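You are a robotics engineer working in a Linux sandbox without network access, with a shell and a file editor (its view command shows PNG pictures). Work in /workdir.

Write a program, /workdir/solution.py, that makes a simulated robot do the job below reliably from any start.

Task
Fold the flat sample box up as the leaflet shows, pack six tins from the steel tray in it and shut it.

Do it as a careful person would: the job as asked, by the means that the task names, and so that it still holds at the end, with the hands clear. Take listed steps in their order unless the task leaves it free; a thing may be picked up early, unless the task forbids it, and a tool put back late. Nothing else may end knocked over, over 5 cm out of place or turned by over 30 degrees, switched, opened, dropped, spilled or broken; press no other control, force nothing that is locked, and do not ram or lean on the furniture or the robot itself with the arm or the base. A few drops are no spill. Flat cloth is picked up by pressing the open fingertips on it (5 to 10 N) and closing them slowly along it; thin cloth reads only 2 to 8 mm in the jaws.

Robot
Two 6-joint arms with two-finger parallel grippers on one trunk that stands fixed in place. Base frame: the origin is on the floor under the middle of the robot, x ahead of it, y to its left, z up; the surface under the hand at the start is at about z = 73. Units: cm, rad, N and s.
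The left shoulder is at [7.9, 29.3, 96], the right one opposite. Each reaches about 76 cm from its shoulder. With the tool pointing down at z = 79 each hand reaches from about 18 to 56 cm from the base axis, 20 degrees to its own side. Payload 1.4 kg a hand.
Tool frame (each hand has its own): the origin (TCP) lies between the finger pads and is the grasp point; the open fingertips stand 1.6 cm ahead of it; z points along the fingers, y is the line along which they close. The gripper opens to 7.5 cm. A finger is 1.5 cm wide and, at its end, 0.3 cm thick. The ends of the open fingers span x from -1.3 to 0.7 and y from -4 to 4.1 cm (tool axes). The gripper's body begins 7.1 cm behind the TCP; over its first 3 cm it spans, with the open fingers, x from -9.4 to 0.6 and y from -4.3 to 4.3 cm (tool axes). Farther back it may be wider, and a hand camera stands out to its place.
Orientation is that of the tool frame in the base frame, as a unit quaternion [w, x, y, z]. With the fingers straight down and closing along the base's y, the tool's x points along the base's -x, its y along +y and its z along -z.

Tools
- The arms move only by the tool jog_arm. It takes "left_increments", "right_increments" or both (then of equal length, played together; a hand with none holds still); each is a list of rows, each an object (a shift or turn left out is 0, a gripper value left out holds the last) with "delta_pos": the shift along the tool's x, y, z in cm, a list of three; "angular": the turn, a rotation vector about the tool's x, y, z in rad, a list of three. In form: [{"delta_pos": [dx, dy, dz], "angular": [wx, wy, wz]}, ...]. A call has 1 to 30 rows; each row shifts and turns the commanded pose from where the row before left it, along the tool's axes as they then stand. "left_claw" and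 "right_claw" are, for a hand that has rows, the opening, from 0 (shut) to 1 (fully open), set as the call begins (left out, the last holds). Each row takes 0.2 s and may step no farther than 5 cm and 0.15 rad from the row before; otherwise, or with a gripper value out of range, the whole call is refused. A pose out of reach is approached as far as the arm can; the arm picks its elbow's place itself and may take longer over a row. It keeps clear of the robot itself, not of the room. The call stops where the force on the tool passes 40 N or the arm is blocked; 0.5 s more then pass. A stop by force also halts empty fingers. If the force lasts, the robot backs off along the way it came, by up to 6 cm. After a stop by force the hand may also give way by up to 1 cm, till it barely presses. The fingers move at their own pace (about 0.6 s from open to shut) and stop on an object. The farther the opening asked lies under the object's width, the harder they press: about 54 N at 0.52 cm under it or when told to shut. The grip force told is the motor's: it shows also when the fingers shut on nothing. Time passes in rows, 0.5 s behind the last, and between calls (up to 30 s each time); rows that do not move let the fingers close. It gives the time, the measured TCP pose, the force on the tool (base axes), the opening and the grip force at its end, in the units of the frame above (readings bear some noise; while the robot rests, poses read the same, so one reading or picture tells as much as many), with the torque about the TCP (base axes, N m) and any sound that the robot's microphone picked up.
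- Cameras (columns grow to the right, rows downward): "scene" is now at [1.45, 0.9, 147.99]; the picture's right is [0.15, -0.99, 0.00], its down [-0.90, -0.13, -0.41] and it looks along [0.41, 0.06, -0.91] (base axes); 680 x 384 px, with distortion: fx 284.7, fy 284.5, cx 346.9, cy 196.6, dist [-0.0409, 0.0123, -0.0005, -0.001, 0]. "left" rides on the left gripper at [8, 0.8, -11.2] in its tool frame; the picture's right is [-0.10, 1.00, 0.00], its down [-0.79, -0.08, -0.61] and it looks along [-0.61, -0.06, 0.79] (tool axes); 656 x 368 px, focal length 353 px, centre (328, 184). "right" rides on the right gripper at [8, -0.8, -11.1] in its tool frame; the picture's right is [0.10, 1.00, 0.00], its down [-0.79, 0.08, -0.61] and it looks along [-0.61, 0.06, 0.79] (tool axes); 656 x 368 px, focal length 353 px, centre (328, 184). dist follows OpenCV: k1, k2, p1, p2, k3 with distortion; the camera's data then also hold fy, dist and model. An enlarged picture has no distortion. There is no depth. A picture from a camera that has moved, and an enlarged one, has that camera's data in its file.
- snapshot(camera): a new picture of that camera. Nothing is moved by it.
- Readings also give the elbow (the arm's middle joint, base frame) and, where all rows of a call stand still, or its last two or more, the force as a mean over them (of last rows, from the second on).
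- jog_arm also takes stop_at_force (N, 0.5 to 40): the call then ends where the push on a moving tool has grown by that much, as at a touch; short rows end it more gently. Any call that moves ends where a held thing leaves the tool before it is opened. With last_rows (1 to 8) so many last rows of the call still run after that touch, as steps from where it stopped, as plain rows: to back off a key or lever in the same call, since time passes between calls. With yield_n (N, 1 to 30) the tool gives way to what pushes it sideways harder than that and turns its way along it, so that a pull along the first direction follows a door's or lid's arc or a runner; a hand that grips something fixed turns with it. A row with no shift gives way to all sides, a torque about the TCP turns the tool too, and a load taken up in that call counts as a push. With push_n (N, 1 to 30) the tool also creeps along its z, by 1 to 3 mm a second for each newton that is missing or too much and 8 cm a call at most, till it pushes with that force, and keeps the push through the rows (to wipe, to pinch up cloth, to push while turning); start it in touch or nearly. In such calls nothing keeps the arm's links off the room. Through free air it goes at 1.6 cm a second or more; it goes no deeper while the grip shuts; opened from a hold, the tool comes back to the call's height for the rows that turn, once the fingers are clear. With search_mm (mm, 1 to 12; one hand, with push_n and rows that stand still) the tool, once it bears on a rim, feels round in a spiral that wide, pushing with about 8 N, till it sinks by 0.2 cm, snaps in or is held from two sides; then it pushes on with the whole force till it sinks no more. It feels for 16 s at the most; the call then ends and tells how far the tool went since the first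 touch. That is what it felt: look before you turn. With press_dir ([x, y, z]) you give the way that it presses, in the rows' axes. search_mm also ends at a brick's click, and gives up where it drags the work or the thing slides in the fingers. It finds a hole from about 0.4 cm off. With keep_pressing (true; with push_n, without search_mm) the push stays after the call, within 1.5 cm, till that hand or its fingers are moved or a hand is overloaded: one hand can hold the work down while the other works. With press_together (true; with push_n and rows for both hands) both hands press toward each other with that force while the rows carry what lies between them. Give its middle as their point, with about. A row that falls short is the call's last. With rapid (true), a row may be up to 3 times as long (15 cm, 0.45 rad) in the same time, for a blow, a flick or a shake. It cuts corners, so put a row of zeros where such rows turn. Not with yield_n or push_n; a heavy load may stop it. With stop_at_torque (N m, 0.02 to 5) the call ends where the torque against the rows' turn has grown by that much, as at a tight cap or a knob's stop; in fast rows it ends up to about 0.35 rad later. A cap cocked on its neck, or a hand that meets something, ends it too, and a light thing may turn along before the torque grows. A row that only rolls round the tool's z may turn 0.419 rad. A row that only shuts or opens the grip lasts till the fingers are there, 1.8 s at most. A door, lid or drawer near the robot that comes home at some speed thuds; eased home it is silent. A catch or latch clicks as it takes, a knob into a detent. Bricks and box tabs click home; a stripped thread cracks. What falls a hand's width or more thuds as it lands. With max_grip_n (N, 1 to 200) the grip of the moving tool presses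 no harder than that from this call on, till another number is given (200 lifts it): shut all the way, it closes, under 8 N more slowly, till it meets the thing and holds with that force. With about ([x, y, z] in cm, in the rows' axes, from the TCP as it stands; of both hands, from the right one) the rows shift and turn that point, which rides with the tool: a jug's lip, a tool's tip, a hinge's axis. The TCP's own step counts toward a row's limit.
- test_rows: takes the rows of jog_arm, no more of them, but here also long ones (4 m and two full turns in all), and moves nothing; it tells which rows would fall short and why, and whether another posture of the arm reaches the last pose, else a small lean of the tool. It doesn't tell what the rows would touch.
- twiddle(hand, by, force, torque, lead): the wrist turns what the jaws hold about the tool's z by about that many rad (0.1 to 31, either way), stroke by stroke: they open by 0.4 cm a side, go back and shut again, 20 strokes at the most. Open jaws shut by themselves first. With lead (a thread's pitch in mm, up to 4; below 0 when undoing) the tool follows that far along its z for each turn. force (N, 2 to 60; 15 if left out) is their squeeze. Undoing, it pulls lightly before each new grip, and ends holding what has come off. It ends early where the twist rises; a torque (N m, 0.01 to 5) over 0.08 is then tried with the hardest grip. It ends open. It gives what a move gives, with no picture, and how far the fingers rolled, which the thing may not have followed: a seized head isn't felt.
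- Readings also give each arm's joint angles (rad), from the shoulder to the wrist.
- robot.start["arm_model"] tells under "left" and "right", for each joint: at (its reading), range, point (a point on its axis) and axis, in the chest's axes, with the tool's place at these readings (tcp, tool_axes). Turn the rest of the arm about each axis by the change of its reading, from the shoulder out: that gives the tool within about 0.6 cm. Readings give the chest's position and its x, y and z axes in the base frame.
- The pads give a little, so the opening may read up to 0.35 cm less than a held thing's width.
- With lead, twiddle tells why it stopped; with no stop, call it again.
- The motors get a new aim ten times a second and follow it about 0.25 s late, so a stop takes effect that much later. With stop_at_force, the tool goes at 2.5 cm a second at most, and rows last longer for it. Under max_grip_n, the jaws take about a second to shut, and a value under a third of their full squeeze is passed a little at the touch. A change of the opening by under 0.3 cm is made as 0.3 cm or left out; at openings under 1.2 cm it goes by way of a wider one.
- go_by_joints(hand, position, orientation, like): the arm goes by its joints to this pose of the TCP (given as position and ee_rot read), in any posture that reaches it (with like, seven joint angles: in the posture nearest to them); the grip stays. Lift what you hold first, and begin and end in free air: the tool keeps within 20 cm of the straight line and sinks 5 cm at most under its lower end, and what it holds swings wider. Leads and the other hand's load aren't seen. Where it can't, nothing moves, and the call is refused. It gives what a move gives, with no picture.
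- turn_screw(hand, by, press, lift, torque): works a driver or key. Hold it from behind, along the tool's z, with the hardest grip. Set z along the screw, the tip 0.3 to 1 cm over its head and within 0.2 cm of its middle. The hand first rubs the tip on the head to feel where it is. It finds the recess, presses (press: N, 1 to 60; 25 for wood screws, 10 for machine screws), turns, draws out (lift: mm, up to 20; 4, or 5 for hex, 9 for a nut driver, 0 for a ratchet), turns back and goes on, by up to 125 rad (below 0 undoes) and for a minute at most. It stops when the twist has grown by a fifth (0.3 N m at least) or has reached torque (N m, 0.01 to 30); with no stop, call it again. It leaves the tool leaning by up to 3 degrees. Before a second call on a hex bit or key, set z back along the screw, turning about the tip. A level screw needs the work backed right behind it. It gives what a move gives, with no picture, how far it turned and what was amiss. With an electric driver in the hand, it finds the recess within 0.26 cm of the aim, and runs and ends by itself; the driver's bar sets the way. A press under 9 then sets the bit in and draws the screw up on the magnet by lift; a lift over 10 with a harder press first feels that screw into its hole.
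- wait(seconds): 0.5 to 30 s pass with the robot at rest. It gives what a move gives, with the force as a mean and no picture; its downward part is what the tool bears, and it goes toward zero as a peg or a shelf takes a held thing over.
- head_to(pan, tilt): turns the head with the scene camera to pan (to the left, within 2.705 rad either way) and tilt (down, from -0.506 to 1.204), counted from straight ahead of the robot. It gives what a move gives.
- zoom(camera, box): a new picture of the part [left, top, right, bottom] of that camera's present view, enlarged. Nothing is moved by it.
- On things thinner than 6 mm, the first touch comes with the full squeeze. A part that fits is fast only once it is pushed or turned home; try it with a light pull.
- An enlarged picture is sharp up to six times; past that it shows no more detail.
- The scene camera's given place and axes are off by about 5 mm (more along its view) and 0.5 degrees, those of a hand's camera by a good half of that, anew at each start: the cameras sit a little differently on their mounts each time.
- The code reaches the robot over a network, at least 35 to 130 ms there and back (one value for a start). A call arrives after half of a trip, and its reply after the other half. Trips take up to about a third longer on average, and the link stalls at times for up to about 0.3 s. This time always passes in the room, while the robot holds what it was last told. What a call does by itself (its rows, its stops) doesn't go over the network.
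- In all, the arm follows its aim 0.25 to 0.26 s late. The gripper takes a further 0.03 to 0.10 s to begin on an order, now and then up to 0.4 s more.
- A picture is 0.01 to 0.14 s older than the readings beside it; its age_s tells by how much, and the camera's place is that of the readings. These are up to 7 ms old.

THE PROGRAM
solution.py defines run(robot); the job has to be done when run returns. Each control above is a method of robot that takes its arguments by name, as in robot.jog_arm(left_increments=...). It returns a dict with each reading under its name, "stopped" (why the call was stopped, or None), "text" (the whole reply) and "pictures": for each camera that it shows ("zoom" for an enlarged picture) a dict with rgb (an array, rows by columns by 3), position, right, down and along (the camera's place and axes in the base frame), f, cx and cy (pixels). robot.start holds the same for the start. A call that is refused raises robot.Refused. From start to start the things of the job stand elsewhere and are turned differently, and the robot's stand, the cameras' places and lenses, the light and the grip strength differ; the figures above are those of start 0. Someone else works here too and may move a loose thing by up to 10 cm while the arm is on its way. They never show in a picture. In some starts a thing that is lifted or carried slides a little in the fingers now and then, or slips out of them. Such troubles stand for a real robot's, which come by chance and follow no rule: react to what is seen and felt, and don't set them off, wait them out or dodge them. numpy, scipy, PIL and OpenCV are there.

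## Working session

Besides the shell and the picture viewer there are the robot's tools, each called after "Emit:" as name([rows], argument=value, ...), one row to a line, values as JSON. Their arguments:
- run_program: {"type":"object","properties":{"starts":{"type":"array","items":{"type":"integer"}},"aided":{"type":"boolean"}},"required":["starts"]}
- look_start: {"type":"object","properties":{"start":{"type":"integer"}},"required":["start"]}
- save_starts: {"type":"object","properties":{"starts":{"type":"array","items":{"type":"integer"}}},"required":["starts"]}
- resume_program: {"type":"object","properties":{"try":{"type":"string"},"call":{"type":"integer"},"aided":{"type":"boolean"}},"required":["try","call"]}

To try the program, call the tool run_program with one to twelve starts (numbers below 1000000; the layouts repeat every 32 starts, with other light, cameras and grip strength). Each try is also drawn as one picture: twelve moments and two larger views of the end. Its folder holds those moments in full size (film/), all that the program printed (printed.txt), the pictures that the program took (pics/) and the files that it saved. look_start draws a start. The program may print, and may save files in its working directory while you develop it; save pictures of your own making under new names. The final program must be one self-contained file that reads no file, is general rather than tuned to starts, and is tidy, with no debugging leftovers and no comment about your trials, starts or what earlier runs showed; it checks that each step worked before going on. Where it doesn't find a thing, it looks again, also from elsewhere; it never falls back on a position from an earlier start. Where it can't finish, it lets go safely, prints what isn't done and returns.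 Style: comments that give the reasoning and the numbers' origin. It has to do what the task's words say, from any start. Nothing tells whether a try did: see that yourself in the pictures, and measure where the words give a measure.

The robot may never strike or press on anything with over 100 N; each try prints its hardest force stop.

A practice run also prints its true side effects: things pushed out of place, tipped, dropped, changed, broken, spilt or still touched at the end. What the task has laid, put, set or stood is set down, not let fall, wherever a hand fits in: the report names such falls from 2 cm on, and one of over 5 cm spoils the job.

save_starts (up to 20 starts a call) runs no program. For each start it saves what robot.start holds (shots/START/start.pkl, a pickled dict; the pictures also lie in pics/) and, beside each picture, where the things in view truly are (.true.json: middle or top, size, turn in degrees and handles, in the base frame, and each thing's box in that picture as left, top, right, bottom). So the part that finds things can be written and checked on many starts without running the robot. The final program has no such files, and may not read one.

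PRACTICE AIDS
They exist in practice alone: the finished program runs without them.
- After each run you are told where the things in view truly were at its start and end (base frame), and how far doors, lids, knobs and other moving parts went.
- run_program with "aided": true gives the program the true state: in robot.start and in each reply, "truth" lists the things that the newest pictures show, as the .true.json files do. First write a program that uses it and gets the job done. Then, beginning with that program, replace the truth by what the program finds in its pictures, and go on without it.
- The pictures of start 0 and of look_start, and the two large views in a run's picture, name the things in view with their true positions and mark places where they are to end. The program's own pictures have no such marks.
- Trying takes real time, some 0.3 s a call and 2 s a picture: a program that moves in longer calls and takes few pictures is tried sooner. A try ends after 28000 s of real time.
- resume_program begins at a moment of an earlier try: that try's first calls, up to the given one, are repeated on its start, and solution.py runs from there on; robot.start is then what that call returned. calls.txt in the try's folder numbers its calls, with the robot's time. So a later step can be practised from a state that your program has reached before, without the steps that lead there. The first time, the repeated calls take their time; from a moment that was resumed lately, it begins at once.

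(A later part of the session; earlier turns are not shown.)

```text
truly, parts that move: flat sample box right front ear turns from 90 (shut) to 0 (open) degrees: -0 at the start, -12.1 to 142.9 on the way, 89.6 at the end; flat sample box right side turns from 90 (shut) to 0 (open) degrees: 0 at the start, 0 to 142.2 on the way, 90.8 at the end; flat sample box front wall turns from 90 (shut) to 0 (open) degrees: -0 at the start, -5.6 to 92.7 on the way, 89.4 at the end; flat sample box wall top turns from 90 (shut) to 0 (open) degrees: -0 at the start, -0.5 to 103.4 on the way, 90.5 at the end; flat sample box inner wall turns from 90 (shut) to 0 (open) degrees: -0 at the start, -0 to 110.4 on the way, 88.5 at the end; flat sample box right back ear turns from 90 (shut) to 0 (open) degrees: 0 at the start, -12.3 to 167.1 on the way, 89 at the end; flat sample box back wall turns from 90 (shut) to 0 (open) degrees: -0 at the start, -1.4 to 90.6 on the way, 51.9 at the end; flat sample box lid flap turns from 90 (shut) to 0 (open) degrees: 0 at the start, -49.3 to 110.6 on the way, -5.6 at the end
While raising the near side: stopped in row 2 (right hand): the force on the tool passed its limit at 40 N (the readings are from after the stop); the commanded pose is now the measured one.
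While folding the far wing in: stopped in row 3 (right hand): the force on the tool passed its limit at 40 N (the readings are from after the stop); the commanded pose is now the measured one.
While shutting the lid: the box is not as it was.
Failed at shutting the lid. Not done: shutting the lid.

start 61: the program ran to its end; ended at 1353 s after 892 calls; force stops 1, the hardest at 45 N; side effects: none; picture: runs/069_start61/film.png
truly, at the start (base frame, cm): flat sample box middle [51.6, -12.7, 73.1], turned 177.0 degrees; tin middle [62.4, 15.1, 74.5], turned -23.0 degrees; flat sample box inside top [51.6, -12.8, 73.3], turned 177.0 degrees; tin middle [62.1, 22.7, 74.5], turned -46.0 degrees; tin middle [47.2, 14.5, 74.5], turned -115.0 degrees; tin middle [54.8, 14.8, 74.5], turned -69.0 degrees; tin middle [54.5, 22.4, 74.5], turned -92.0 degrees; tin middle [46.9, 22.1, 74.5], turned -138.0 degrees; flat sample box right side middle [39.5, -12.1, 73.1], turned to 0.0 degrees (shut 90.0, open 0.0); flat sample box right front ear middle [39.9, -1.9, 73.1], turned to -0.0 degrees (shut 90.0, open 0.0); flat sample box right back ear middle [39.0, -22.2, 73.1], turned to 0.0 degrees (shut 90.0, open 0.0); flat sample box front wall middle [52.0, -2.5, 73.1], turned to -0.0 degrees (shut 90.0, open 0.0); flat sample box wall top middle [52.2, 0.2, 73.1], turned to -0.0 degrees (shut 90.0, open 0.0); steel tray middle [54.7, 18.6, 73.6], turned -88.0 degrees; flat sample box inner wall middle [52.3, 3.0, 73.1], turned to -0.0 degrees (shut 90.0, open 0.0); flat sample box back wall middle [51.1, -22.8, 73.1], turned to -0.0 degrees (shut 90.0, open 0.0)
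truly, at the end (base frame, cm): flat sample box middle [42.5, -22.4, 73.1], turned -175.0 degrees; tin middle [47.7, -24.9, 74.4], turned -93.0 degrees; flat sample box inside top [42.5, -22.6, 73.3], turned -175.0 degrees; tin middle [42.2, -26.1, 74.4], turned -97.0 degrees; tin middle [47.3, -18.9, 74.4], turned -96.0 degrees; tin middle [42.7, -20.2, 74.4], turned -121.0 degrees; flat sample box right back ear middle [36.3, -30.3, 75.6], turned to 89.4 degrees (shut 90.0, open 0.0); flat sample box back wall middle [43.2, -30.2, 75.6], turned to 87.2 degrees (shut 90.0, open 0.0); flat sample box right lid wing middle [33.4, -23.6, 76.5], turned to 91.7 degrees (shut 90.0, open 0.0); flat sample box right side middle [32.9, -23.3, 75.6], turned to 89.4 degrees (shut 90.0, open 0.0); flat sample box lid middle [42.6, -23.1, 78.4], turned to 90.1 degrees (shut 90.0, open 0.0); flat sample box left back ear middle [50.0, -29.1, 75.6], turned to 89.4 degrees (shut 90.0, open 0.0); flat sample box right front ear middle [35.1, -15.7, 75.6], turned to 89.6 degrees (shut 90.0, open 0.0); flat sample box left lid wing middle [51.6, -21.9, 76.5], turned to 93.7 degrees (shut 90.0, open 0.0); flat sample box wall top middle [41.8, -15.1, 78.0], turned to 91.5 degrees (shut 90.0, open 0.0); flat sample box lid flap middle [41.9, -15.9, 76.7], turned to 89.0 degrees (shut 90.0, open 0.0)
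truly, parts that move: flat sample box right side turns from 90 (shut) to 0 (open) degrees: 0 at the start, 0 to 144.7 on the way, 89.4 at the end; flat sample box right front ear turns from 90 (shut) to 0 (open) degrees: -0 at the start, -22.5 to 142.5 on the way, 89.6 at the end; flat sample box right back ear turns from 90 (shut) to 0 (open) degrees: 0 at the start, -22.5 to 172 on the way, 89.4 at the end; flat sample box front wall turns from 90 (shut) to 0 (open) degrees: -0 at the start, -1.4 to 93 on the way, 89.4 at the end; flat sample box wall top turns from 90 (shut) to 0 (open) degrees: -0 at the start, -0.4 to 105.8 on the way, 91.5 at the end; flat sample box inner wall turns from 90 (shut) to 0 (open) degrees: -0 at the start, -0 to 111.1 on the way, 87.7 at the end; flat sample box back wall turns from 90 (shut) to 0 (open) degrees: -0 at the start, -1.5 to 90.6 on the way, 87.2 at the end; flat sample box right lid wing turns from 90 (shut) to 0 (open) degrees: 0 at the start, -0.2 to 170.7 on the way, 91.7 at the end
While raising the far side: stopped in row 2 (right hand): the force on the tool passed its limit at 45 N (the readings are from after the stop); the commanded pose is now the measured one.
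The box is folded, holds six tins and is shut.

start 59: the program ran to its end; ended at 614 s after 416 calls; force stops 0; side effects: none; picture: runs/069_start59/film.png
truly, at the start (base frame, cm): flat sample box middle [51.1, -23.6, 73.1], turned 152.0 degrees; tin middle [64.8, 7.8, 74.5], turned 13.0 degrees; flat sample box inside top [51.0, -23.8, 73.3], turned 152.0 degrees; tin middle [54.1, 8.8, 74.5], turned 36.0 degrees; tin middle [55.1, 19.5, 74.5], turned 105.0 degrees; tin middle [58.9, 2.9, 74.5], turned -10.0 degrees; tin middle [59.9, 13.6, 74.5], turned 59.0 degrees; tin middle [49.2, 14.6, 74.5], turned 82.0 degrees; flat sample box right side middle [40.4, -18.0, 73.1], turned to 0.0 degrees (shut 90.0, open 0.0); flat sample box right front ear middle [45.2, -8.9, 73.1], turned to -0.0 degrees (shut 90.0, open 0.0); flat sample box right back ear middle [35.7, -26.9, 73.1], turned to 0.0 degrees (shut 90.0, open 0.0); flat sample box front wall middle [55.8, -14.7, 73.1], turned to -0.0 degrees (shut 90.0, open 0.0); flat sample box wall top middle [57.1, -12.2, 73.1], turned to -0.0 degrees (shut 90.0, open 0.0); flat sample box back wall middle [46.3, -32.6, 73.1], turned to -0.0 degrees (shut 90.0, open 0.0); flat sample box inner wall middle [58.4, -9.8, 73.1], turned to -0.0 degrees (shut 90.0, open 0.0); flat sample box right lid wing middle [31.9, -36.2, 73.1], turned to 0.0 degrees (shut 90.0, open 0.0)
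truly, at the end (base frame, cm): flat sample box middle [40.1, -17.8, 73.2], turned -174.0 degrees; tin middle [64.8, 7.8, 74.5], turned 13.0 degrees; flat sample box inside top [40.1, -18.0, 73.3], turned -174.0 degrees; tin middle [54.1, 8.8, 74.5], turned 36.0 degrees; tin middle [55.1, 19.5, 74.5], turned 105.0 degrees; tin middle [59.0, 3.0, 74.5], turned -10.0 degrees; tin middle [59.9, 13.7, 74.5], turned 59.0 degrees; tin middle [49.2, 14.6, 74.5], turned 82.0 degrees; flat sample box right lid wing middle [31.0, -38.9, 73.2], turned to 0.0 degrees (shut 90.0, open 0.0); flat sample box lid flap middle [42.9, -46.6, 73.2], turned to 0.1 degrees (shut 90.0, open 0.0); flat sample box lid middle [42.0, -37.5, 73.1], turned to 0.0 degrees (shut 90.0, open 0.0); flat sample box right back ear middle [33.3, -26.3, 76.1], turned to 80.0 degrees (shut 90.0, open 0.0); flat sample box back wall middle [41.0, -27.9, 73.1], turned to 0.0 degrees (shut 90.0, open 0.0); flat sample box right side middle [29.9, -18.8, 75.6], turned to 77.1 degrees (shut 90.0, open 0.0); flat sample box left lid wing middle [53.0, -36.7, 73.2], turned to 0.2 degrees (shut 90.0, open 0.0); flat sample box left back ear middle [48.0, -24.8, 75.9], turned to 82.3 degrees (shut 90.0, open 0.0)
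truly, parts that move: flat sample box right side turns from 90 (shut) to 0 (open) degrees: 0 at the start, 0 to 144.9 on the way, 77.1 at the end; flat sample box right front ear turns from 90 (shut) to 0 (open) degrees: -0 at the start, -17.7 to 0.1 on the way, -4.1 at the end; flat sample box right back ear turns from 90 (shut) to 0 (open) degrees: 0 at the start, -17.9 to 153 on the way, 80 at the end; flat sample box front wall turns from 90 (shut) to 0 (open) degrees: -0 at the start, -0.1 to 2.3 on the way, -0 at the end; flat sample box wall top turns from 90 (shut) to 0 (open) degrees: -0 at the start, -0.5 to 0.5 on the way, -0 at the end; flat sample box back wall turns from 90 (shut) to 0 (open) degrees: -0 at the start, -1.6 to 0.2 on the way, 0 at the end; flat sample box inner wall turns from 90 (shut) to 0 (open) degrees: -0 at the start, -0.1 to 0.7 on the way, 0 at the end; flat sample box right lid wing turns from 90 (shut) to 0 (open) degrees: 0 at the start, 0 to 0 on the way, 0 at the end
While folding the far front ear in: the jaws have missed the card.
While folding the far front ear in: the jaws have missed the card.
While folding the far front ear in: a pose was out of reach.
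While folding the far front ear in: a pose was out of reach.
While folding the far front ear in: a pose was out of reach.
While folding the far front ear in: a pose was out of reach.
Failed at folding the far front ear in. Not done: folding the far front ear in; folding the near front ear in; doubling the front wall; folding the far wing in; folding the near wing in; folding the flap in; pressing the far back ear home; pressing the near back ear home; packing the tins; shutting the lid.

start 58: the program ran to its end; ended at 1704 s after 1163 calls; force stops 3, the hardest at 50 N; side effects: none; picture: runs/069_start58/film.png
truly, at the start (base frame, cm): flat sample box middle [49.3, -24.8, 73.1], turned 176.0 degrees; tin middle [54.6, 11.6, 74.5], turned -65.0 degrees; flat sample box inside top [49.2, -24.9, 73.3], turned 176.0 degrees; tin middle [64.9, 8.6, 74.5], turned 4.0 degrees; tin middle [61.2, 15.3, 74.5], turned -19.0 degrees; tin middle [51.5, 1.3, 74.5], turned -88.0 degrees; tin middle [58.2, 5.0, 74.5], turned -42.0 degrees; tin middle [47.9, 8.0, 74.5], turned -111.0 degrees; flat sample box right front ear middle [37.9, -13.7, 73.1], turned to -0.0 degrees (shut 90.0, open 0.0); flat sample box right side middle [37.2, -23.9, 73.1], turned to 0.0 degrees (shut 90.0, open 0.0); flat sample box front wall middle [49.9, -14.7, 73.1], turned to -0.0 degrees (shut 90.0, open 0.0); flat sample box wall top middle [50.1, -11.9, 73.1], turned to -0.0 degrees (shut 90.0, open 0.0); flat sample box right back ear middle [36.5, -34.0, 73.1], turned to 0.0 degrees (shut 90.0, open 0.0); flat sample box inner wall middle [50.3, -9.1, 73.1], turned to -0.0 degrees (shut 90.0, open 0.0); flat sample box back wall middle [48.6, -34.9, 73.1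], turned to -0.0 degrees (shut 90.0, open 0.0); flat sample box left front ear middle [62.0, -15.4, 73.1], turned to -0.0 degrees (shut 90.0, open 0.0)
truly, at the end (base frame, cm): flat sample box middle [40.0, -16.0, 73.1], turned -171.0 degrees; tin middle [40.4, -19.9, 74.4], turned -69.0 degrees; flat sample box inside top [40.1, -16.2, 73.3], turned -171.0 degrees; tin middle [45.9, -18.1, 74.4], turned -159.0 degrees; tin middle [44.4, -11.7, 74.4], turned -67.0 degrees; tin middle [34.8, -21.0, 74.4], turned 135.0 degrees; tin middle [39.9, -13.4, 74.4], turned -179.0 degrees; tin middle [33.4, -14.6, 74.4], turned -101.0 degrees; flat sample box lid flap middle [41.1, -23.0, 92.9], turned to -5.7 degrees (shut 90.0, open 0.0); flat sample box right lid wing middle [32.1, -24.5, 83.8], turned to 91.0 degrees (shut 90.0, open 0.0); flat sample box lid middle [41.5, -24.9, 84.0], turned to 52.0 degrees (shut 90.0, open 0.0); flat sample box right back ear middle [34.4, -24.4, 75.6], turned to 89.0 degrees (shut 90.0, open 0.0); flat sample box back wall middle [41.5, -25.1, 75.1], turned to 51.6 degrees (shut 90.0, open 0.0); flat sample box left lid wing middle [50.6, -21.6, 83.8], turned to 79.5 degrees (shut 90.0, open 0.0); flat sample box left back ear middle [48.0, -22.2, 75.6], turned to 88.7 degrees (shut 90.0, open 0.0); flat sample box right side middle [30.5, -17.5, 75.6], turned to 89.8 degrees (shut 90.0, open 0.0)
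truly, parts that move: flat sample box right front ear turns from 90 (shut) to 0 (open) degrees: -0 at the start, -6.6 to 144.8 on the way, 89.6 at the end; flat sample box right side turns from 90 (shut) to 0 (open) degrees: 0 at the start, 0 to 138.9 on the way, 89.8 at the end; flat sample box front wall turns from 90 (shut) to 0 (open) degrees: -0 at the start, -1.8 to 93.3 on the way, 89.4 at the end; flat sample box wall top turns from 90 (shut) to 0 (open) degrees: -0 at the start, -0.4 to 98.1 on the way, 94.1 at the end; flat sample box right back ear turns from 90 (shut) to 0 (open) degrees: 0 at the start, -6.7 to 172 on the way, 89 at the end; flat sample box inner wall turns from 90 (shut) to 0 (open) degrees: -0 at the start, -0 to 110.9 on the way, 85.1 at the end; flat sample box back wall turns from 90 (shut) to 0 (open) degrees: -0 at the start, -1 to 90.6 on the way, 51.6 at the end; flat sample box left front ear turns from 90 (shut) to 0 (open) degrees: -0 at the start, -18.4 to 142.6 on the way, 90 at the end
While raising the far side: stopped in row 2 (right hand): the force on the tool passed its limit at 40 N (the readings are from after the stop); the commanded pose is now the measured one.
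While raising the far side: stopped in row 8 (right hand): the force on the tool passed its limit at 40 N (the readings are from after the stop); the commanded pose is now the measured one.
While folding the near front ear in: the box is not as it was.
While folding the near front ear in: the box is not as it was.
While folding the near front ear in: the box is not as it was.
While folding the near front ear in: the box is not as it was.
While packing the tins: a tin is not where it was.
While shutting the lid: stopped in row 1 (left hand): the force on the tool passed its limit at 50 N (the readings are from after the stop); the commanded pose is now the measured one.
While shutting the lid: the card has jammed.
While shutting the lid: the card has jammed.
Failed at shutting the lid. Not done: shutting the lid.

start 36: the program ran to its end; ended at 1256 s after 836 calls; force stops 0; side effects: none; picture: runs/069_start36/film.png
truly, at the start (base frame, cm): flat sample box middle [50.8, -13.6, 73.1], turned -172.0 degrees; tin middle [44.3, 9.3, 74.5], turned -46.0 degrees; flat sample box inside top [50.9, -13.8, 73.3], turned -172.0 degrees; tin middle [50.8, 25.0, 74.5], turned 69.0 degrees; tin middle [43.8, 16.9, 74.5], turned 0.0 degrees; tin middle [43.3, 24.5, 74.5], turned 46.0 degrees; tin middle [51.4, 17.4, 74.5], turned 23.0 degrees; tin middle [51.9, 9.9, 74.5], turned -23.0 degrees; flat sample box right front ear middle [37.5, -5.1, 73.1], turned to -0.0 degrees (shut 90.0, open 0.0); flat sample box right side middle [38.8, -15.2, 73.1], turned to 0.0 degrees (shut 90.0, open 0.0); steel tray middle [47.6, 17.2, 73.6], turned 4.0 degrees; flat sample box right back ear middle [40.2, -25.2, 73.1], turned to 0.0 degrees (shut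 90.0, open 0.0); flat sample box front wall middle [49.5, -3.6, 73.1], turned to -0.0 degrees (shut 90.0, open 0.0); flat sample box wall top middle [49.1, -0.8, 73.1], turned to -0.0 degrees (shut 90.0, open 0.0); flat sample box inner wall middle [48.7, 1.9, 73.1], turned to -0.0 degrees (shut 90.0, open 0.0); flat sample box back wall middle [52.2, -23.6, 73.1], turned to -0.0 degrees (shut 90.0, open 0.0)
truly, at the end (base frame, cm): flat sample box middle [41.7, -22.1, 73.1], turned -173.0 degrees; tin middle [46.4, -18.3, 74.4], turned -78.0 degrees; flat sample box inside top [41.7, -22.2, 73.3], turned -173.0 degrees; tin middle [47.2, -24.6, 74.4], turned 37.0 degrees; tin middle [41.8, -25.7, 74.4], turned 19.0 degrees; tin middle [36.4, -26.2, 74.4], turned 123.0 degrees; tin middle [41.4, -19.9, 74.4], turned 157.0 degrees; tin middle [35.7, -20.3, 74.4], turned 34.0 degrees; flat sample box right back ear middle [35.7, -30.1, 75.6], turned to 90.6 degrees (shut 90.0, open 0.0); flat sample box back wall middle [42.6, -29.8, 75.6], turned to 87.6 degrees (shut 90.0, open 0.0); flat sample box right lid wing middle [32.7, -23.5, 76.0], turned to 93.0 degrees (shut 90.0, open 0.0); flat sample box right side middle [32.1, -23.2, 75.6], turned to 89.6 degrees (shut 90.0, open 0.0); flat sample box lid middle [41.8, -22.7, 77.9], turned to 93.4 degrees (shut 90.0, open 0.0); steel tray middle [47.6, 17.2, 73.6], turned 4.0 degrees; flat sample box right front ear middle [34.2, -15.5, 75.6], turned to 89.6 degrees (shut 90.0, open 0.0); flat sample box left lid wing middle [50.7, -21.4, 76.1], turned to 95.7 degrees (shut 90.0, open 0.0)
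truly, parts that move: flat sample box right front ear turns from 90 (shut) to 0 (open) degrees: -0 at the start, -15 to 142.5 on the way, 89.6 at the end; flat sample box right side turns from 90 (shut) to 0 (open) degrees: 0 at the start, 0 to 141.9 on the way, 89.6 at the end; flat sample box right back ear turns from 90 (shut) to 0 (open) degrees: 0 at the start, -15 to 172 on the way, 90.6 at the end; flat sample box front wall turns from 90 (shut) to 0 (open) degrees: -0 at the start, -2.6 to 93 on the way, 89.4 at the end; flat sample box wall top turns from 90 (shut) to 0 (open) degrees: -0 at the start, -0.4 to 108.5 on the way, 93.6 at the end; flat sample box inner wall turns from 90 (shut) to 0 (open) degrees: -0 at the start, -0 to 109.9 on the way, 85.5 at the end; flat sample box back wall turns from 90 (shut) to 0 (open) degrees: -0 at the start, -1.6 to 90.6 on the way, 87.6 at the end; flat sample box right lid wing turns from 90 (shut) to 0 (open) degrees: 0 at the start, 0 to 172 on the way, 93 at the end
While packing the tins: a tin is not where it was.
The box is folded, holds six tins and is shut.

start 39: the program ran to its end; ended at 1273 s after 849 calls; force stops 0; side effects: none; picture: runs/069_start39/film.png
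truly, at the start (base frame, cm): flat sample box middle [48.8, -17.4, 73.1], turned -149.0 degrees; tin middle [57.3, 22.7, 74.5], turned 90.0 degrees; flat sample box inside top [48.9, -17.5, 73.3], turned -149.0 degrees; tin middle [47.2, 9.1, 74.5], turned 159.0 degrees; tin middle [54.0, 12.5, 74.5], turned 113.0 degrees; tin middle [60.8, 16.0, 74.5], turned 67.0 degrees; tin middle [50.6, 19.3, 74.5], turned 136.0 degrees; tin middle [43.8, 15.9, 74.5], turned -178.0 degrees; flat sample box right front ear middle [33.2, -14.7, 73.1], turned to -0.0 degrees (shut 90.0, open 0.0); flat sample box inner wall middle [40.9, -3.9, 73.1], turned to 0.0 degrees (shut 90.0, open 0.0); flat sample box wall top middle [42.3, -6.3, 73.1], turned to -0.0 degrees (shut 90.0, open 0.0); flat sample box front wall middle [43.7, -8.7, 73.1], turned to -0.0 degrees (shut 90.0, open 0.0); flat sample box right side middle [38.4, -23.6, 73.1], turned to 0.0 degrees (shut 90.0, open 0.0); flat sample box left front ear middle [54.0, -2.4, 73.1], turned to -0.0 degrees (shut 90.0, open 0.0); flat sample box right back ear middle [43.5, -32.2, 73.1], turned to 0.0 degrees (shut 90.0, open 0.0); flat sample box back wall middle [54.0, -26.1, 73.1], turned to -0.0 degrees (shut 90.0, open 0.0)
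truly, at the end (base frame, cm): flat sample box middle [42.0, -23.7, 73.1], turned -175.0 degrees; tin middle [47.0, -26.3, 74.4], turned 89.0 degrees; flat sample box inside top [42.0, -23.9, 73.3], turned -175.0 degrees; tin middle [41.7, -27.1, 74.4], turned 108.0 degrees; tin middle [47.1, -20.5, 74.4], turned 92.0 degrees; tin middle [42.4, -21.7, 74.4], turned -178.0 degrees; flat sample box right back ear middle [35.8, -31.7, 75.6], turned to 89.4 degrees (shut 90.0, open 0.0); flat sample box back wall middle [42.7, -31.5, 75.6], turned to 87.5 degrees (shut 90.0, open 0.0); flat sample box right lid wing middle [33.0, -25.0, 76.1], turned to 93.9 degrees (shut 90.0, open 0.0); flat sample box right side middle [32.4, -24.6, 75.6], turned to 89.6 degrees (shut 90.0, open 0.0); flat sample box lid middle [42.1, -24.4, 77.9], turned to 93.4 degrees (shut 90.0, open 0.0); flat sample box right front ear middle [34.6, -17.1, 75.6], turned to 89.6 degrees (shut 90.0, open 0.0); flat sample box wall top middle [41.3, -16.4, 78.0], turned to 93.1 degrees (shut 90.0, open 0.0); flat sample box left lid wing middle [51.1, -23.3, 76.1], turned to 95.0 degrees (shut 90.0, open 0.0); flat sample box lid flap middle [41.4, -17.2, 75.8], turned to 86.2 degrees (shut 90.0, open 0.0); flat sample box left side middle [51.7, -22.8, 75.6], turned to 89.6 degrees (shut 90.0, open 0.0)
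truly, parts that move: flat sample box right front ear turns from 90 (shut) to 0 (open) degrees: -0 at the start, -18.1 to 142.7 on the way, 89.6 at the end; flat sample box inner wall turns from 90 (shut) to 0 (open) degrees: 0 at the start, 0 to 110.3 on the way, 86.1 at the end; flat sample box wall top turns from 90 (shut) to 0 (open) degrees: -0 at the start, -0.5 to 97.3 on the way, 93.1 at the end; flat sample box front wall turns from 90 (shut) to 0 (open) degrees: -0 at the start, -0.9 to 97.9 on the way, 89.4 at the end; flat sample box right side turns from 90 (shut) to 0 (open) degrees: 0 at the start, 0 to 143 on the way, 89.6 at the end; flat sample box left front ear turns from 90 (shut) to 0 (open) degrees: -0 at the start, -18.7 to 142.9 on the way, 89.6 at the end; flat sample box right back ear turns from 90 (shut) to 0 (open) degrees: 0 at the start, -18.1 to 172 on the way, 89.4 at the end; flat sample box back wall turns from 90 (shut) to 0 (open) degrees: -0 at the start, -1.5 to 90.6 on the way, 87.5 at the end
While doubling the front wall: the ears block the inner wall.
The box is folded, holds six tins and is shut.

start 60: the program ran to its end; ended at 1143 s after 790 calls; force stops 0; side effects: none; picture: runs/069_start60/film.png
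truly, at the start (base frame, cm): flat sample box middle [52.4, -24.7, 73.1], turned -174.0 degrees; tin middle [48.6, 11.5, 74.5], turned -157.0 degrees; flat sample box inside top [52.4, -24.9, 73.3], turned -174.0 degrees; tin middle [45.1, 18.3, 74.5], turned 157.0 degrees; tin middle [52.1, 4.8, 74.5], turned -111.0 degrees; tin middle [45.4, 1.3, 74.5], turned -88.0 degrees; tin middle [38.4, 14.7, 74.5], turned -180.0 degrees; tin middle [41.9, 8.0, 74.5], turned -134.0 degrees; steel tray middle [45.2, 9.8, 73.6], turned -153.0 degrees; flat sample box right front ear middle [39.2, -15.9, 73.1], turned to -0.0 degrees (shut 90.0, open 0.0); flat sample box right side middle [40.4, -26.1, 73.1], turned to 0.0 degrees (shut 90.0, open 0.0); flat sample box wall top middle [51.0, -11.9, 73.1], turned to -0.0 degrees (shut 90.0, open 0.0); flat sample box inner wall middle [50.7, -9.2, 73.1], turned to -0.0 degrees (shut 90.0, open 0.0); flat sample box front wall middle [51.3, -14.7, 73.1], turned to -0.0 degrees (shut 90.0, open 0.0); flat sample box right back ear middle [41.5, -36.1, 73.1], turned to 0.0 degrees (shut 90.0, open 0.0); flat sample box back wall middle [53.5, -34.8, 73.1], turned to -0.0 degrees (shut 90.0, open 0.0)
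truly, at the end (base frame, cm): flat sample box middle [39.6, -22.4, 73.1], turned 175.0 degrees; tin middle [33.6, -25.2, 74.4], turned 120.0 degrees; flat sample box inside top [39.6, -22.5, 73.3], turned 175.0 degrees; tin middle [38.9, -25.5, 74.4], turned 174.0 degrees; tin middle [44.2, -25.6, 74.4], turned 179.0 degrees; tin middle [45.1, -19.8, 74.4], turned 139.0 degrees; tin middle [39.9, -20.0, 74.4], turned 82.0 degrees; tin middle [34.5, -19.5, 74.4], turned -162.0 degrees; flat sample box right back ear middle [32.0, -29.1, 75.6], turned to 89.5 degrees (shut 90.0, open 0.0); flat sample box back wall middle [38.9, -30.1, 75.6], turned to 87.4 degrees (shut 90.0, open 0.0); flat sample box lid middle [39.5, -23.1, 78.2], turned to 91.5 degrees (shut 90.0, open 0.0); flat sample box right lid wing middle [30.4, -21.9, 76.3], turned to 92.0 degrees (shut 90.0, open 0.0); flat sample box right side middle [29.9, -21.5, 75.6], turned to 89.2 degrees (shut 90.0, open 0.0); flat sample box left lid wing middle [48.5, -23.5, 76.3], turned to 95.3 degrees (shut 90.0, open 0.0); flat sample box left side middle [49.2, -23.2, 75.6], turned to 89.2 degrees (shut 90.0, open 0.0); flat sample box wall top middle [40.2, -15.0, 78.1], turned to 90.5 degrees (shut 90.0, open 0.0)
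truly, parts that move: flat sample box right front ear turns from 90 (shut) to 0 (open) degrees: -0 at the start, -18.6 to 150 on the way, 89.6 at the end; flat sample box right side turns from 90 (shut) to 0 (open) degrees: 0 at the start, 0 to 145.4 on the way, 89.2 at the end; flat sample box wall top turns from 90 (shut) to 0 (open) degrees: -0 at the start, -0.3 to 107.3 on the way, 90.5 at the end; flat sample box inner wall turns from 90 (shut) to 0 (open) degrees: -0 at the start, -0.1 to 113.6 on the way, 88.6 at the end; flat sample box front wall turns from 90 (shut) to 0 (open) degrees: -0 at the start, -2.2 to 107 on the way, 89.4 at the end; flat sample box right back ear turns from 90 (shut) to 0 (open) degrees: 0 at the start, -18.8 to 172 on the way, 89.5 at the end; flat sample box back wall turns from 90 (shut) to 0 (open) degrees: -0 at the start, -1.1 to 90.6 on the way, 87.4 at the end; flat sample box right lid wing turns from 90 (shut) to 0 (open) degrees: 0 at the start, 0 to 169.3 on the way, 92 at the end
While doubling the front wall: the ears block the inner wall.
The box is folded, holds six tins and is shut.

start 52: the program ran to its end; ended at 1346 s after 843 calls; force stops 0; side effects: none; picture: runs/069_start52/film.png
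truly, at the start (base frame, cm): flat sample box middle [54.5, -13.9, 73.1], turned 151.0 degrees; tin middle [53.2, 13.2, 74.5], turned -107.0 degrees; flat sample box inside top [54.5, -14.0, 73.3], turned 151.0 degrees; tin middle [52.1, 20.7, 74.5], turned -153.0 degrees; tin middle [60.7, 14.3, 74.5], turned -130.0 degrees; tin middle [59.6, 21.8, 74.5], turned -176.0 degrees; tin middle [58.6, 29.3, 74.5], turned 138.0 degrees; tin middle [51.1, 28.3, 74.5], turned 161.0 degrees; flat sample box right back ear middle [39.1, -16.8, 73.1], turned to 0.0 degrees (shut 90.0, open 0.0); flat sample box right side middle [44.0, -8.0, 73.1], turned to 0.0 degrees (shut 90.0, open 0.0); flat sample box right lid wing middle [35.1, -26.0, 73.1], turned to 0.0 degrees (shut 90.0, open 0.0); flat sample box right front ear middle [48.9, 1.0, 73.1], turned to -0.0 degrees (shut 90.0, open 0.0); flat sample box back wall middle [49.6, -22.7, 73.1], turned to -0.0 degrees (shut 90.0, open 0.0); flat sample box lid middle [44.9, -31.1, 73.1], turned to 0.0 degrees (shut 90.0, open 0.0); flat sample box front wall middle [59.5, -5.0, 73.1], turned to -0.0 degrees (shut 90.0, open 0.0); flat sample box wall top middle [60.8, -2.6, 73.1], turned to -0.0 degrees (shut 90.0, open 0.0)
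truly, at the end (base frame, cm): flat sample box middle [42.7, -21.1, 73.1], turned -174.0 degrees; flat sample box inside top [42.7, -21.3, 73.3], turned -174.0 degrees; tin middle [42.8, -24.4, 74.4], turned 131.0 degrees; tin middle [37.5, -25.2, 74.4], turned -36.0 degrees; tin middle [47.8, -18.0, 74.4], turned -106.0 degrees; tin middle [42.9, -19.2, 74.4], turned 160.0 degrees; tin middle [37.0, -19.2, 74.4], turned 78.0 degrees; flat sample box right back ear middle [36.6, -29.1, 75.6], turned to 90.1 degrees (shut 90.0, open 0.0); flat sample box back wall middle [43.5, -28.8, 75.6], turned to 87.9 degrees (shut 90.0, open 0.0); flat sample box right lid wing middle [33.6, -22.5, 76.0], turned to 91.3 degrees (shut 90.0, open 0.0); flat sample box right side middle [33.0, -22.2, 75.6], turned to 89.4 degrees (shut 90.0, open 0.0); flat sample box lid middle [42.7, -21.8, 77.8], turned to 93.7 degrees (shut 90.0, open 0.0); flat sample box left lid wing middle [51.5, -20.5, 76.0], turned to 99.2 degrees (shut 90.0, open 0.0); flat sample box right front ear middle [35.1, -14.5, 75.6], turned to 89.6 degrees (shut 90.0, open 0.0); flat sample box wall top middle [41.8, -13.8, 78.1], turned to 86.4 degrees (shut 90.0, open 0.0); flat sample box left side middle [52.3, -20.0, 75.6], turned to 89.4 degrees (shut 90.0, open 0.0)
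truly, parts that move: flat sample box right back ear turns from 90 (shut) to 0 (open) degrees: 0 at the start, -21.2 to 172 on the way, 90.1 at the end; flat sample box right side turns from 90 (shut) to 0 (open) degrees: 0 at the start, 0 to 146.6 on the way, 89.4 at the end; flat sample box right lid wing turns from 90 (shut) to 0 (open) degrees: 0 at the start, 0 to 169.2 on the way, 91.3 at the end; flat sample box right front ear turns from 90 (shut) to 0 (open) degrees: -0 at the start, -21.1 to 143.1 on the way, 89.6 at the end; flat sample box back wall turns from 90 (shut) to 0 (open) degrees: -0 at the start, -1.5 to 90.6 on the way, 87.9 at the end; flat sample box lid turns from 90 (shut) to 0 (open) degrees: 0 at the start, -0.2 to 93.7 on the way, 93.7 at the end; flat sample box front wall turns from 90 (shut) to 0 (open) degrees: -0 at the start, -1.2 to 93.2 on the way, 89.4 at the end; flat sample box wall top turns from 90 (shut) to 0 (open) degrees: -0 at the start, -0.5 to 103.9 on the way, 86.4 at the end
The box is folded, holds six tins and is shut.

start 63: the program ran to its end; ended at 1255 s after 790 calls; force stops 0; side effects: none; picture: runs/069_start63/film.png
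truly, at the start (base frame, cm): flat sample box middle [48.8, -10.2, 73.1], turned 153.0 degrees; tin middle [49.2, 23.0, 74.5], turned -159.0 degrees; flat sample box inside top [48.7, -10.4, 73.3], turned 153.0 degrees; tin middle [59.9, 23.6, 74.5], turned -136.0 degrees; tin middle [54.3, 28.7, 74.5], turned 178.0 degrees; tin middle [60.5, 12.9, 74.5], turned -67.0 degrees; tin middle [54.9, 18.0, 74.5], turned -113.0 degrees; tin middle [65.6, 18.6, 74.5], turned -90.0 degrees; flat sample box right back ear middle [33.4, -13.6, 73.1], turned to 0.0 degrees (shut 90.0, open 0.0); flat sample box right side middle [38.0, -4.6, 73.1], turned to 0.0 degrees (shut 90.0, open 0.0); flat sample box right lid wing middle [29.7, -22.9, 73.1], turned to 0.0 degrees (shut 90.0, open 0.0); steel tray middle [57.4, 20.8, 73.6], turned -132.0 degrees; flat sample box right front ear middle [42.8, 4.4, 73.1], turned to -0.0 degrees (shut 90.0, open 0.0); flat sample box back wall middle [44.1, -19.2, 73.1], turned to -0.0 degrees (shut 90.0, open 0.0); flat sample box lid middle [39.7, -27.7, 73.1], turned to -0.0 degrees (shut 90.0, open 0.0); flat sample box inner wall middle [56.0, 3.7, 73.1], turned to -0.0 degrees (shut 90.0, open 0.0)
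truly, at the end (base frame, cm): flat sample box middle [45.5, -14.9, 73.1], turned -179.0 degrees; tin middle [51.0, -18.0, 74.4], turned 22.0 degrees; flat sample box inside top [45.5, -15.1, 73.3], turned -179.0 degrees; tin middle [45.2, -17.9, 74.4], turned 29.0 degrees; tin middle [39.9, -18.3, 74.4], turned 25.0 degrees; tin middle [50.4, -12.0, 74.4], turned -45.0 degrees; tin middle [40.3, -12.9, 74.4], turned -81.0 degrees; tin middle [45.8, -11.9, 74.4], turned -117.0 degrees; flat sample box right back ear middle [38.7, -22.3, 75.6], turned to 90.9 degrees (shut 90.0, open 0.0); flat sample box back wall middle [45.6, -22.7, 75.6], turned to 87.6 degrees (shut 90.0, open 0.0); flat sample box right lid wing middle [36.4, -15.5, 76.0], turned to 93.8 degrees (shut 90.0, open 0.0); flat sample box right side middle [35.8, -15.1, 75.6], turned to 89.5 degrees (shut 90.0, open 0.0); flat sample box lid middle [45.5, -15.6, 77.9], turned to 93.4 degrees (shut 90.0, open 0.0); steel tray middle [57.4, 20.8, 73.6], turned -132.0 degrees; flat sample box left lid wing middle [54.5, -15.2, 76.0], turned to 94.8 degrees (shut 90.0, open 0.0); flat sample box left side middle [55.2, -14.7, 75.6], turned to 89.5 degrees (shut 90.0, open 0.0)
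truly, parts that move: flat sample box right back ear turns from 90 (shut) to 0 (open) degrees: 0 at the start, -18.3 to 172 on the way, 90.9 at the end; flat sample box right side turns from 90 (shut) to 0 (open) degrees: 0 at the start, 0 to 145.3 on the way, 89.5 at the end; flat sample box right lid wing turns from 90 (shut) to 0 (open) degrees: 0 at the start, 0 to 172 on the way, 93.8 at the end; flat sample box right front ear turns from 90 (shut) to 0 (open) degrees: -0 at the start, -18.2 to 142.6 on the way, 89.6 at the end; flat sample box back wall turns from 90 (shut) to 0 (open) degrees: -0 at the start, -1.2 to 90.6 on the way, 87.6 at the end; flat sample box lid turns from 90 (shut) to 0 (open) degrees: -0 at the start, -0.2 to 93.4 on the way, 93.4 at the end; flat sample box inner wall turns from 90 (shut) to 0 (open) degrees: -0 at the start, -0 to 110.9 on the way, 86.8 at the end; flat sample box lid flap turns from 90 (shut) to 0 (open) degrees: 0 at the start, 0 to 111.9 on the way, 86.3 at the end
While packing the tins: the tin came down on something.
The box is folded, holds six tins and is shut.

start 35: the program ran to its end; ended at 1343 s after 889 calls; force stops 1, the hardest at 40 N; side effects: none; picture: runs/069_start35/film.png
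truly, at the start (base frame, cm): flat sample box middle [48.9, -9.9, 73.1], turned -178.0 degrees; tin middle [56.9, 20.7, 74.5], turned -114.0 degrees; flat sample box inside top [48.9, -10.1, 73.3], turned -178.0 degrees; tin middle [62.4, 15.5, 74.5], turned -68.0 degrees; tin middle [67.6, 21.0, 74.5], turned -91.0 degrees; tin middle [51.3, 25.9, 74.5], turned -160.0 degrees; tin middle [62.1, 26.2, 74.5], turned -137.0 degrees; tin middle [56.5, 31.4, 74.5], turned 177.0 degrees; flat sample box right front ear middle [36.4, -0.1, 73.1], turned to -0.0 degrees (shut 90.0, open 0.0); flat sample box right side middle [36.8, -10.3, 73.1], turned to 0.0 degrees (shut 90.0, open 0.0); flat sample box right back ear middle [37.1, -20.4, 73.1], turned to 0.0 degrees (shut 90.0, open 0.0); flat sample box front wall middle [48.5, 0.2, 73.1], turned to -0.0 degrees (shut 90.0, open 0.0); flat sample box wall top middle [48.4, 3.0, 73.1], turned to -0.0 degrees (shut 90.0, open 0.0); flat sample box inner wall middle [48.4, 5.7, 73.1], turned to 0.0 degrees (shut 90.0, open 0.0); flat sample box back wall middle [49.2, -20.1, 73.1], turned to -0.0 degrees (shut 90.0, open 0.0); flat sample box right lid wing middle [38.5, -30.3, 73.1], turned to 0.0 degrees (shut 90.0, open 0.0)
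truly, at the end (base frame, cm): flat sample box middle [46.4, -15.6, 73.1], turned -175.0 degrees; flat sample box inside top [46.4, -15.8, 73.3], turned -175.0 degrees; tin middle [41.4, -19.8, 74.4], turned 4.0 degrees; tin middle [51.5, -12.6, 74.4], turned 161.0 degrees; tin middle [46.7, -13.4, 74.4], turned -171.0 degrees; tin middle [40.5, -13.7, 74.4], turned -84.0 degrees; flat sample box right back ear middle [40.2, -23.5, 75.6], turned to 89.7 degrees (shut 90.0, open 0.0); flat sample box back wall middle [47.1, -23.3, 75.6], turned to 87.5 degrees (shut 90.0, open 0.0); flat sample box right lid wing middle [37.4, -16.9, 76.1], turned to 92.6 degrees (shut 90.0, open 0.0); flat sample box right side middle [36.8, -16.5, 75.6], turned to 89.6 degrees (shut 90.0, open 0.0); flat sample box lid middle [46.5, -16.3, 77.9], turned to 93.4 degrees (shut 90.0, open 0.0); steel tray middle [59.5, 23.5, 73.6], turned -133.0 degrees; flat sample box right front ear middle [39.0, -8.9, 75.6], turned to 89.6 degrees (shut 90.0, open 0.0); flat sample box left lid wing middle [55.5, -15.2, 76.1], turned to 95.0 degrees (shut 90.0, open 0.0); flat sample box wall top middle [45.8, -8.3, 78.0], turned to 93.3 degrees (shut 90.0, open 0.0); flat sample box left side middle [56.1, -14.7, 75.6], turned to 89.6 degrees (shut 90.0, open 0.0)
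truly, parts that move: flat sample box right front ear turns from 90 (shut) to 0 (open) degrees: -0 at the start, -6.6 to 142.6 on the way, 89.6 at the end; flat sample box right side turns from 90 (shut) to 0 (open) degrees: 0 at the start, 0 to 139.5 on the way, 89.6 at the end; flat sample box right back ear turns from 90 (shut) to 0 (open) degrees: 0 at the start, -6.6 to 172 on the way, 89.7 at the end; flat sample box front wall turns from 90 (shut) to 0 (open) degrees: -0 at the start, -3.5 to 92.9 on the way, 89.4 at the end; flat sample box wall top turns from 90 (shut) to 0 (open) degrees: -0 at the start, -0.4 to 98 on the way, 93.3 at the end; flat sample box inner wall turns from 90 (shut) to 0 (open) degrees: 0 at the start, -0.1 to 108.8 on the way, 85.8 at the end; flat sample box back wall turns from 90 (shut) to 0 (open) degrees: -0 at the start, -1.5 to 90.6 on the way, 87.5 at the end; flat sample box right lid wing turns from 90 (shut) to 0 (open) degrees: 0 at the start, 0 to 171.7 on the way, 92.6 at the end
While raising the far side: stopped in row 8 (right hand): the force on the tool passed its limit at 40 N (the readings are from after the stop); the commanded pose is now the measured one.
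The box is folded, holds six tins and is shut.
```

```bash
cd /workdir; cat dev/g.sh dev/h.sh dev/f.sh; cat dev/lab2.py
```

```text
#!/bin/bash
# dev/g.sh RUN [from] [to] [regex]
d=/workdir/runs/$1; [ -d $d ] || d=$(ls -d /workdir/runs/$1* | tail -1); awk -v a=${2:-0} -v b=${3:-99999} '$1>=a&&$1<=b' $d/log.txt | grep -E "${4:-PLAN|LOOK|SURVEY|UNSURE|TEXT|TROUBLE|CAL|BAD|TINS|END}" | cut -c1-${W:-220}
#!/bin/bash
# dev/h.sh RUN stepRegex [regex] : from the first such step on; D = angles to drop
n=$(grep -E "STEP $2" /workdir/runs/$1/log.txt | head -1 | cut -d' ' -f1)
W=600 /workdir/dev/g.sh $1 $n ${TO:-9999} "${3:-.}" | sed -E "s/ (${D:-(far|near)(B|W|F)?|front|rim|inner})=[-0-9\/]*//g; s/ M [-0-9.,]*//; s/ tip / /; s/\(the readings.*//; s/; the commanded.*//" | cut -c1-${C:-170}
#!/bin/bash
# dev/f.sh RUN regexOfStep [nth-from-last] : lines of steps matching
W=500 /workdir/dev/g.sh $1 ${2:-0} ${3:-9999} "${4:-.}" | sed -E 's/ (far|near)(B|W)=[-0-9\/]*//g; s/ M [-0-9.,]*//; s/ tip / /; s/\(the readings.*//; s/; the commanded.*//' | cut -c1-${C:-150}

import pickle,time,base64,zlib,traceback
np.set_printoptions(precision=2,suppress=True,linewidth=250)
SHORT={'right side':'near','left side':'far','right front ear':'near front ear','right back ear':'near back ear','left front ear':'far front ear','left back ear':'far back ear','front wall':'front','wall top':'rim','inner wall':'inner','back wall':'back','lid':'lid','lid flap':'flap','right lid wing':'near wing','left lid wing':'far wing'}
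LOG=open('log.txt','w');NC=[0];SNAP={};LOOKS=[];TRUTH={};T0=time.time();STEP=[0]
def log(*a): print(NC[0],*a,file=LOG,flush=True)
def ff(v,n=1): return ','.join('%.*f'%(n,x) for x in np.ravel(v))
def sh(k): return k.replace(' front ear','F').replace(' back ear','B').replace(' wing','W')
def wrap(cls,name):
    def deco(f):
        old=getattr(cls,name);setattr(cls,name,lambda s,*a,**k:f(old,s,*a,**k))
    return deco
def state(s): return {k:v for k,v in s.__dict__.items() if k not in('robot','last','first_sight') and not callable(v)}
@wrap(Rig,'call')
def _(old,s,name,**kw):
    try: r=old(s,name,**kw)
    finally: NC[0]+=1
    if r.get('truth') and r.get('pictures'):
        tr=r['truth'];TRUTH['a']={SHORT.get(t['name'][16:],t['name']):t['now'] for t in tr if 'now' in t}
        for t in tr:
            if t['name']=='flat sample box': TRUTH['b']=[*t['centre'][:2],(t['yaw']+360)%360-180]
    ex=[l for l in r['text'].split('\n') if l and not l.startswith(('left_','right_','chest','head','t:')) and 'allow a turn' not in l and 'so far' not in l]
    if ex and (name=='jog_arm' or 'heard' in r['text']): log('TEXT',ex)
    return r
@wrap(Rig,'play')
def _(old,s,paths,speed,*a,**kw):
    try: return old(s,paths,speed,*a,**kw)
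    finally:
        for h in paths:
            r=s.last;B=s.world.box();T=inverse(B)@s.world.tool(h);R=B[:3,:3]
            log(h[0],'tip',ff(apply(T,TIP*Z)),'z',ff(T[:3,2],2),'e',ff((read_pose(r,h)[:3,3]-s.aim[h][:3,3])@R),'F',ff(np.array(r[h+'_wrist_force'])@R,0),'M',ff(np.array(r[h+'_moment'])@R,2),'w',r[h+'_grip_width'],round(r[h+'_gripper_force']))
FITS=[]
@wrap(World,'fit')
def _(old,s,*a,**k):
    f=old(s,*a,**k);FITS.append(f);return f
@wrap(Eyes,'masked')
def _(old,s,camera,picture):
    LOOKS.append((NC[0],camera,{k:v for k,v in picture.items() if k!='rgb'},pickle.dumps(state(s)),dict(TRUTH)));return old(s,camera,picture)
def tell(s,tag):
    w=s.world;a=w.angles();t=TRUTH.get('a',{});f=[f for f in FITS if f.world is w] or FITS[-1:]
    rv=[g.score for g in FITS if f and g.differs(f[-1])]
    log(tag,*['%s%d/%d w%d/%d s%d%s'%('' if f.good else 'BAD ',len(f.found),len(f.expected),f.wrong,f.card,f.score,' r%d'%max(rv) if rv else '') for f in f[-1:]],'box',ff(w.x[SLOT['box']][[0,1,5]]),ff(TRUTH.get('b',[])),
        ' '.join('%s=%.0f%s'%(sh(k),a[k],'/%.0f'%t[k] if k in t else '') for k in a if abs(a[k])>1.5 or abs(t.get(k,0))>1.5));FITS.clear()
def told(name,tag):
    @wrap(Eyes,name)
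    def _(old,s,*a,**k):
        if FITS and name=='place_box': tell(s,'UNSURE')
        try: return old(s,*a,**k)
        finally:
            if FITS: tell(s,tag+' '+(a[0][0] if isinstance(a[0],str) else ''))
told('check','check');told('look','LOOK');told('place_box','SURVEY');told('calibrate','CAL')
@wrap(Eyes,'count_tins')
def _(old,s,*a):
    n=old(s,*a);r=s.room
    log('TINS',n,'edge %.1f'%r.edge,'tray',None if r.tray is None else ff([*r.tray[:2,3],deg(yaw_of(r.tray))%180],0),'stand',[ff([*k.outline.min(0),*k.outline.max(0)],0) for k in r.standing],'loose',len(r.loose),'packed',[ff(p[:2]) for p in r.packed]);return n
def say(p):
    if isinstance(p,Pinch): return '%s %s along %s flip %d skew %d back %.1f top %.0f'%(p.name,p.hand,p.along,p.flip,p.skew,p.back,p.top)
    if isinstance(p,Push): return '%s m%.1f z %s'%(p.hand,p.merit,ff(p.poses[1][:3,2]))
    if isinstance(p,np.ndarray): return 'at '+ff(p[:3,3],0)+' z '+ff(p[:3,2]) if p.ndim==2 else ff(p)
    if isinstance(p,list): return ' '.join('%s:%s'%(ff(q[0][:2],0),''.join(sorted({k[0][0] for k in q[1]}))) for q in p)
    return ' | '.join(map(say,p)) if isinstance(p,tuple) else str(p)
@wrap(Hands,'arrange')
def _(old,s,planner):
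    p=old(s,planner);log('PLAN',say(p));return p
for nm in('drag','slide'):
    @wrap(Hands,nm)
    def _(old,s,h,p,goal,nm=nm):
        log('PLAN',nm,h,say(p),'to',ff([*goal[:2,3],deg(yaw_of(goal))]));return old(s,h,p,goal)
@wrap(Packer,'take_tin')
def _(old,s,tin,h,pick):
    log('PLAN take',h,ff(tin),'z',ff(pick[:3,2],2),'y',ff(pick[:3,1],2));r=old(s,tin,h,pick);log('TAKEN',ff(r,2));return r
@wrap(Packer,'tins_near')
def _(old,s,view,middle,reach,*k):
    r=old(s,view,middle,reach,*k);log('SEEN',reach,[ff(a-middle,2) for a in r]);return r
@wrap(Packer,'set_tin')
def _(old,s,h,inside,spot,place):
    log('PLAN set',h,ff(spot),'z',ff(place[:3,2],2),'y',ff(place[:3,1],2));old(s,h,inside,spot,place);log('SET',ff(s.room.packed[-1],2))
@wrap(Job,'pursue')
def _(old,s,what,attempt,*a):
    def att():
        SNAP[NC[0]]=pickle.dumps((state(s),what,s.first_sight and s.room.edge));log('STEP',what,'t=%d real=%d'%(s.last['t'],time.time()-T0))
        if len(SNAP)%5==0: dump()
        if time.time()-T0>CAP: raise Unfinished('time cap')
        try: attempt()
        except Trouble as e: log('TROUBLE',e,[f.name for f in traceback.extract_tb(e.__traceback__) if f.name not in('_','<lambda>','att')]);raise
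    if STOP and what.startswith(STOP): raise Unfinished('stop')
    return old(s,what,att,*a)
STOP=None;CAP=3900
def dump(): pickle.dump(SNAP,open('snap.pkl','wb'));pickle.dump(LOOKS,open('looks.pkl','wb'))
for c in (World,Room,Slab,Drum): c.__module__='solmod'
import sys,types
sys.modules['solmod']=types.ModuleType('solmod');sys.modules['solmod'].__dict__.update(World=World,Room=Room,Slab=Slab,Drum=Drum)
_run=run
def run(robot):
    if 'RESUME' in globals():
        d,what,edge=pickle.loads(zlib.decompress(base64.b64decode(RESUME[1])));NC[0]=RESUME[0]
        @wrap(Job,'__init__')
        def _(old,s,robot): old(s,robot);s.__dict__.update(d);s.first_sight=True
        @wrap(Job,'steps')
        def _(old,s):
            st=old(s);s.first_sight=None;return st[[x[0] for x in st].index(what):]
        globals()['find_table_edge']=lambda *a:edge
    try: _run(robot)
    finally: log('END real=%d'%(time.time()-T0));dump()
```

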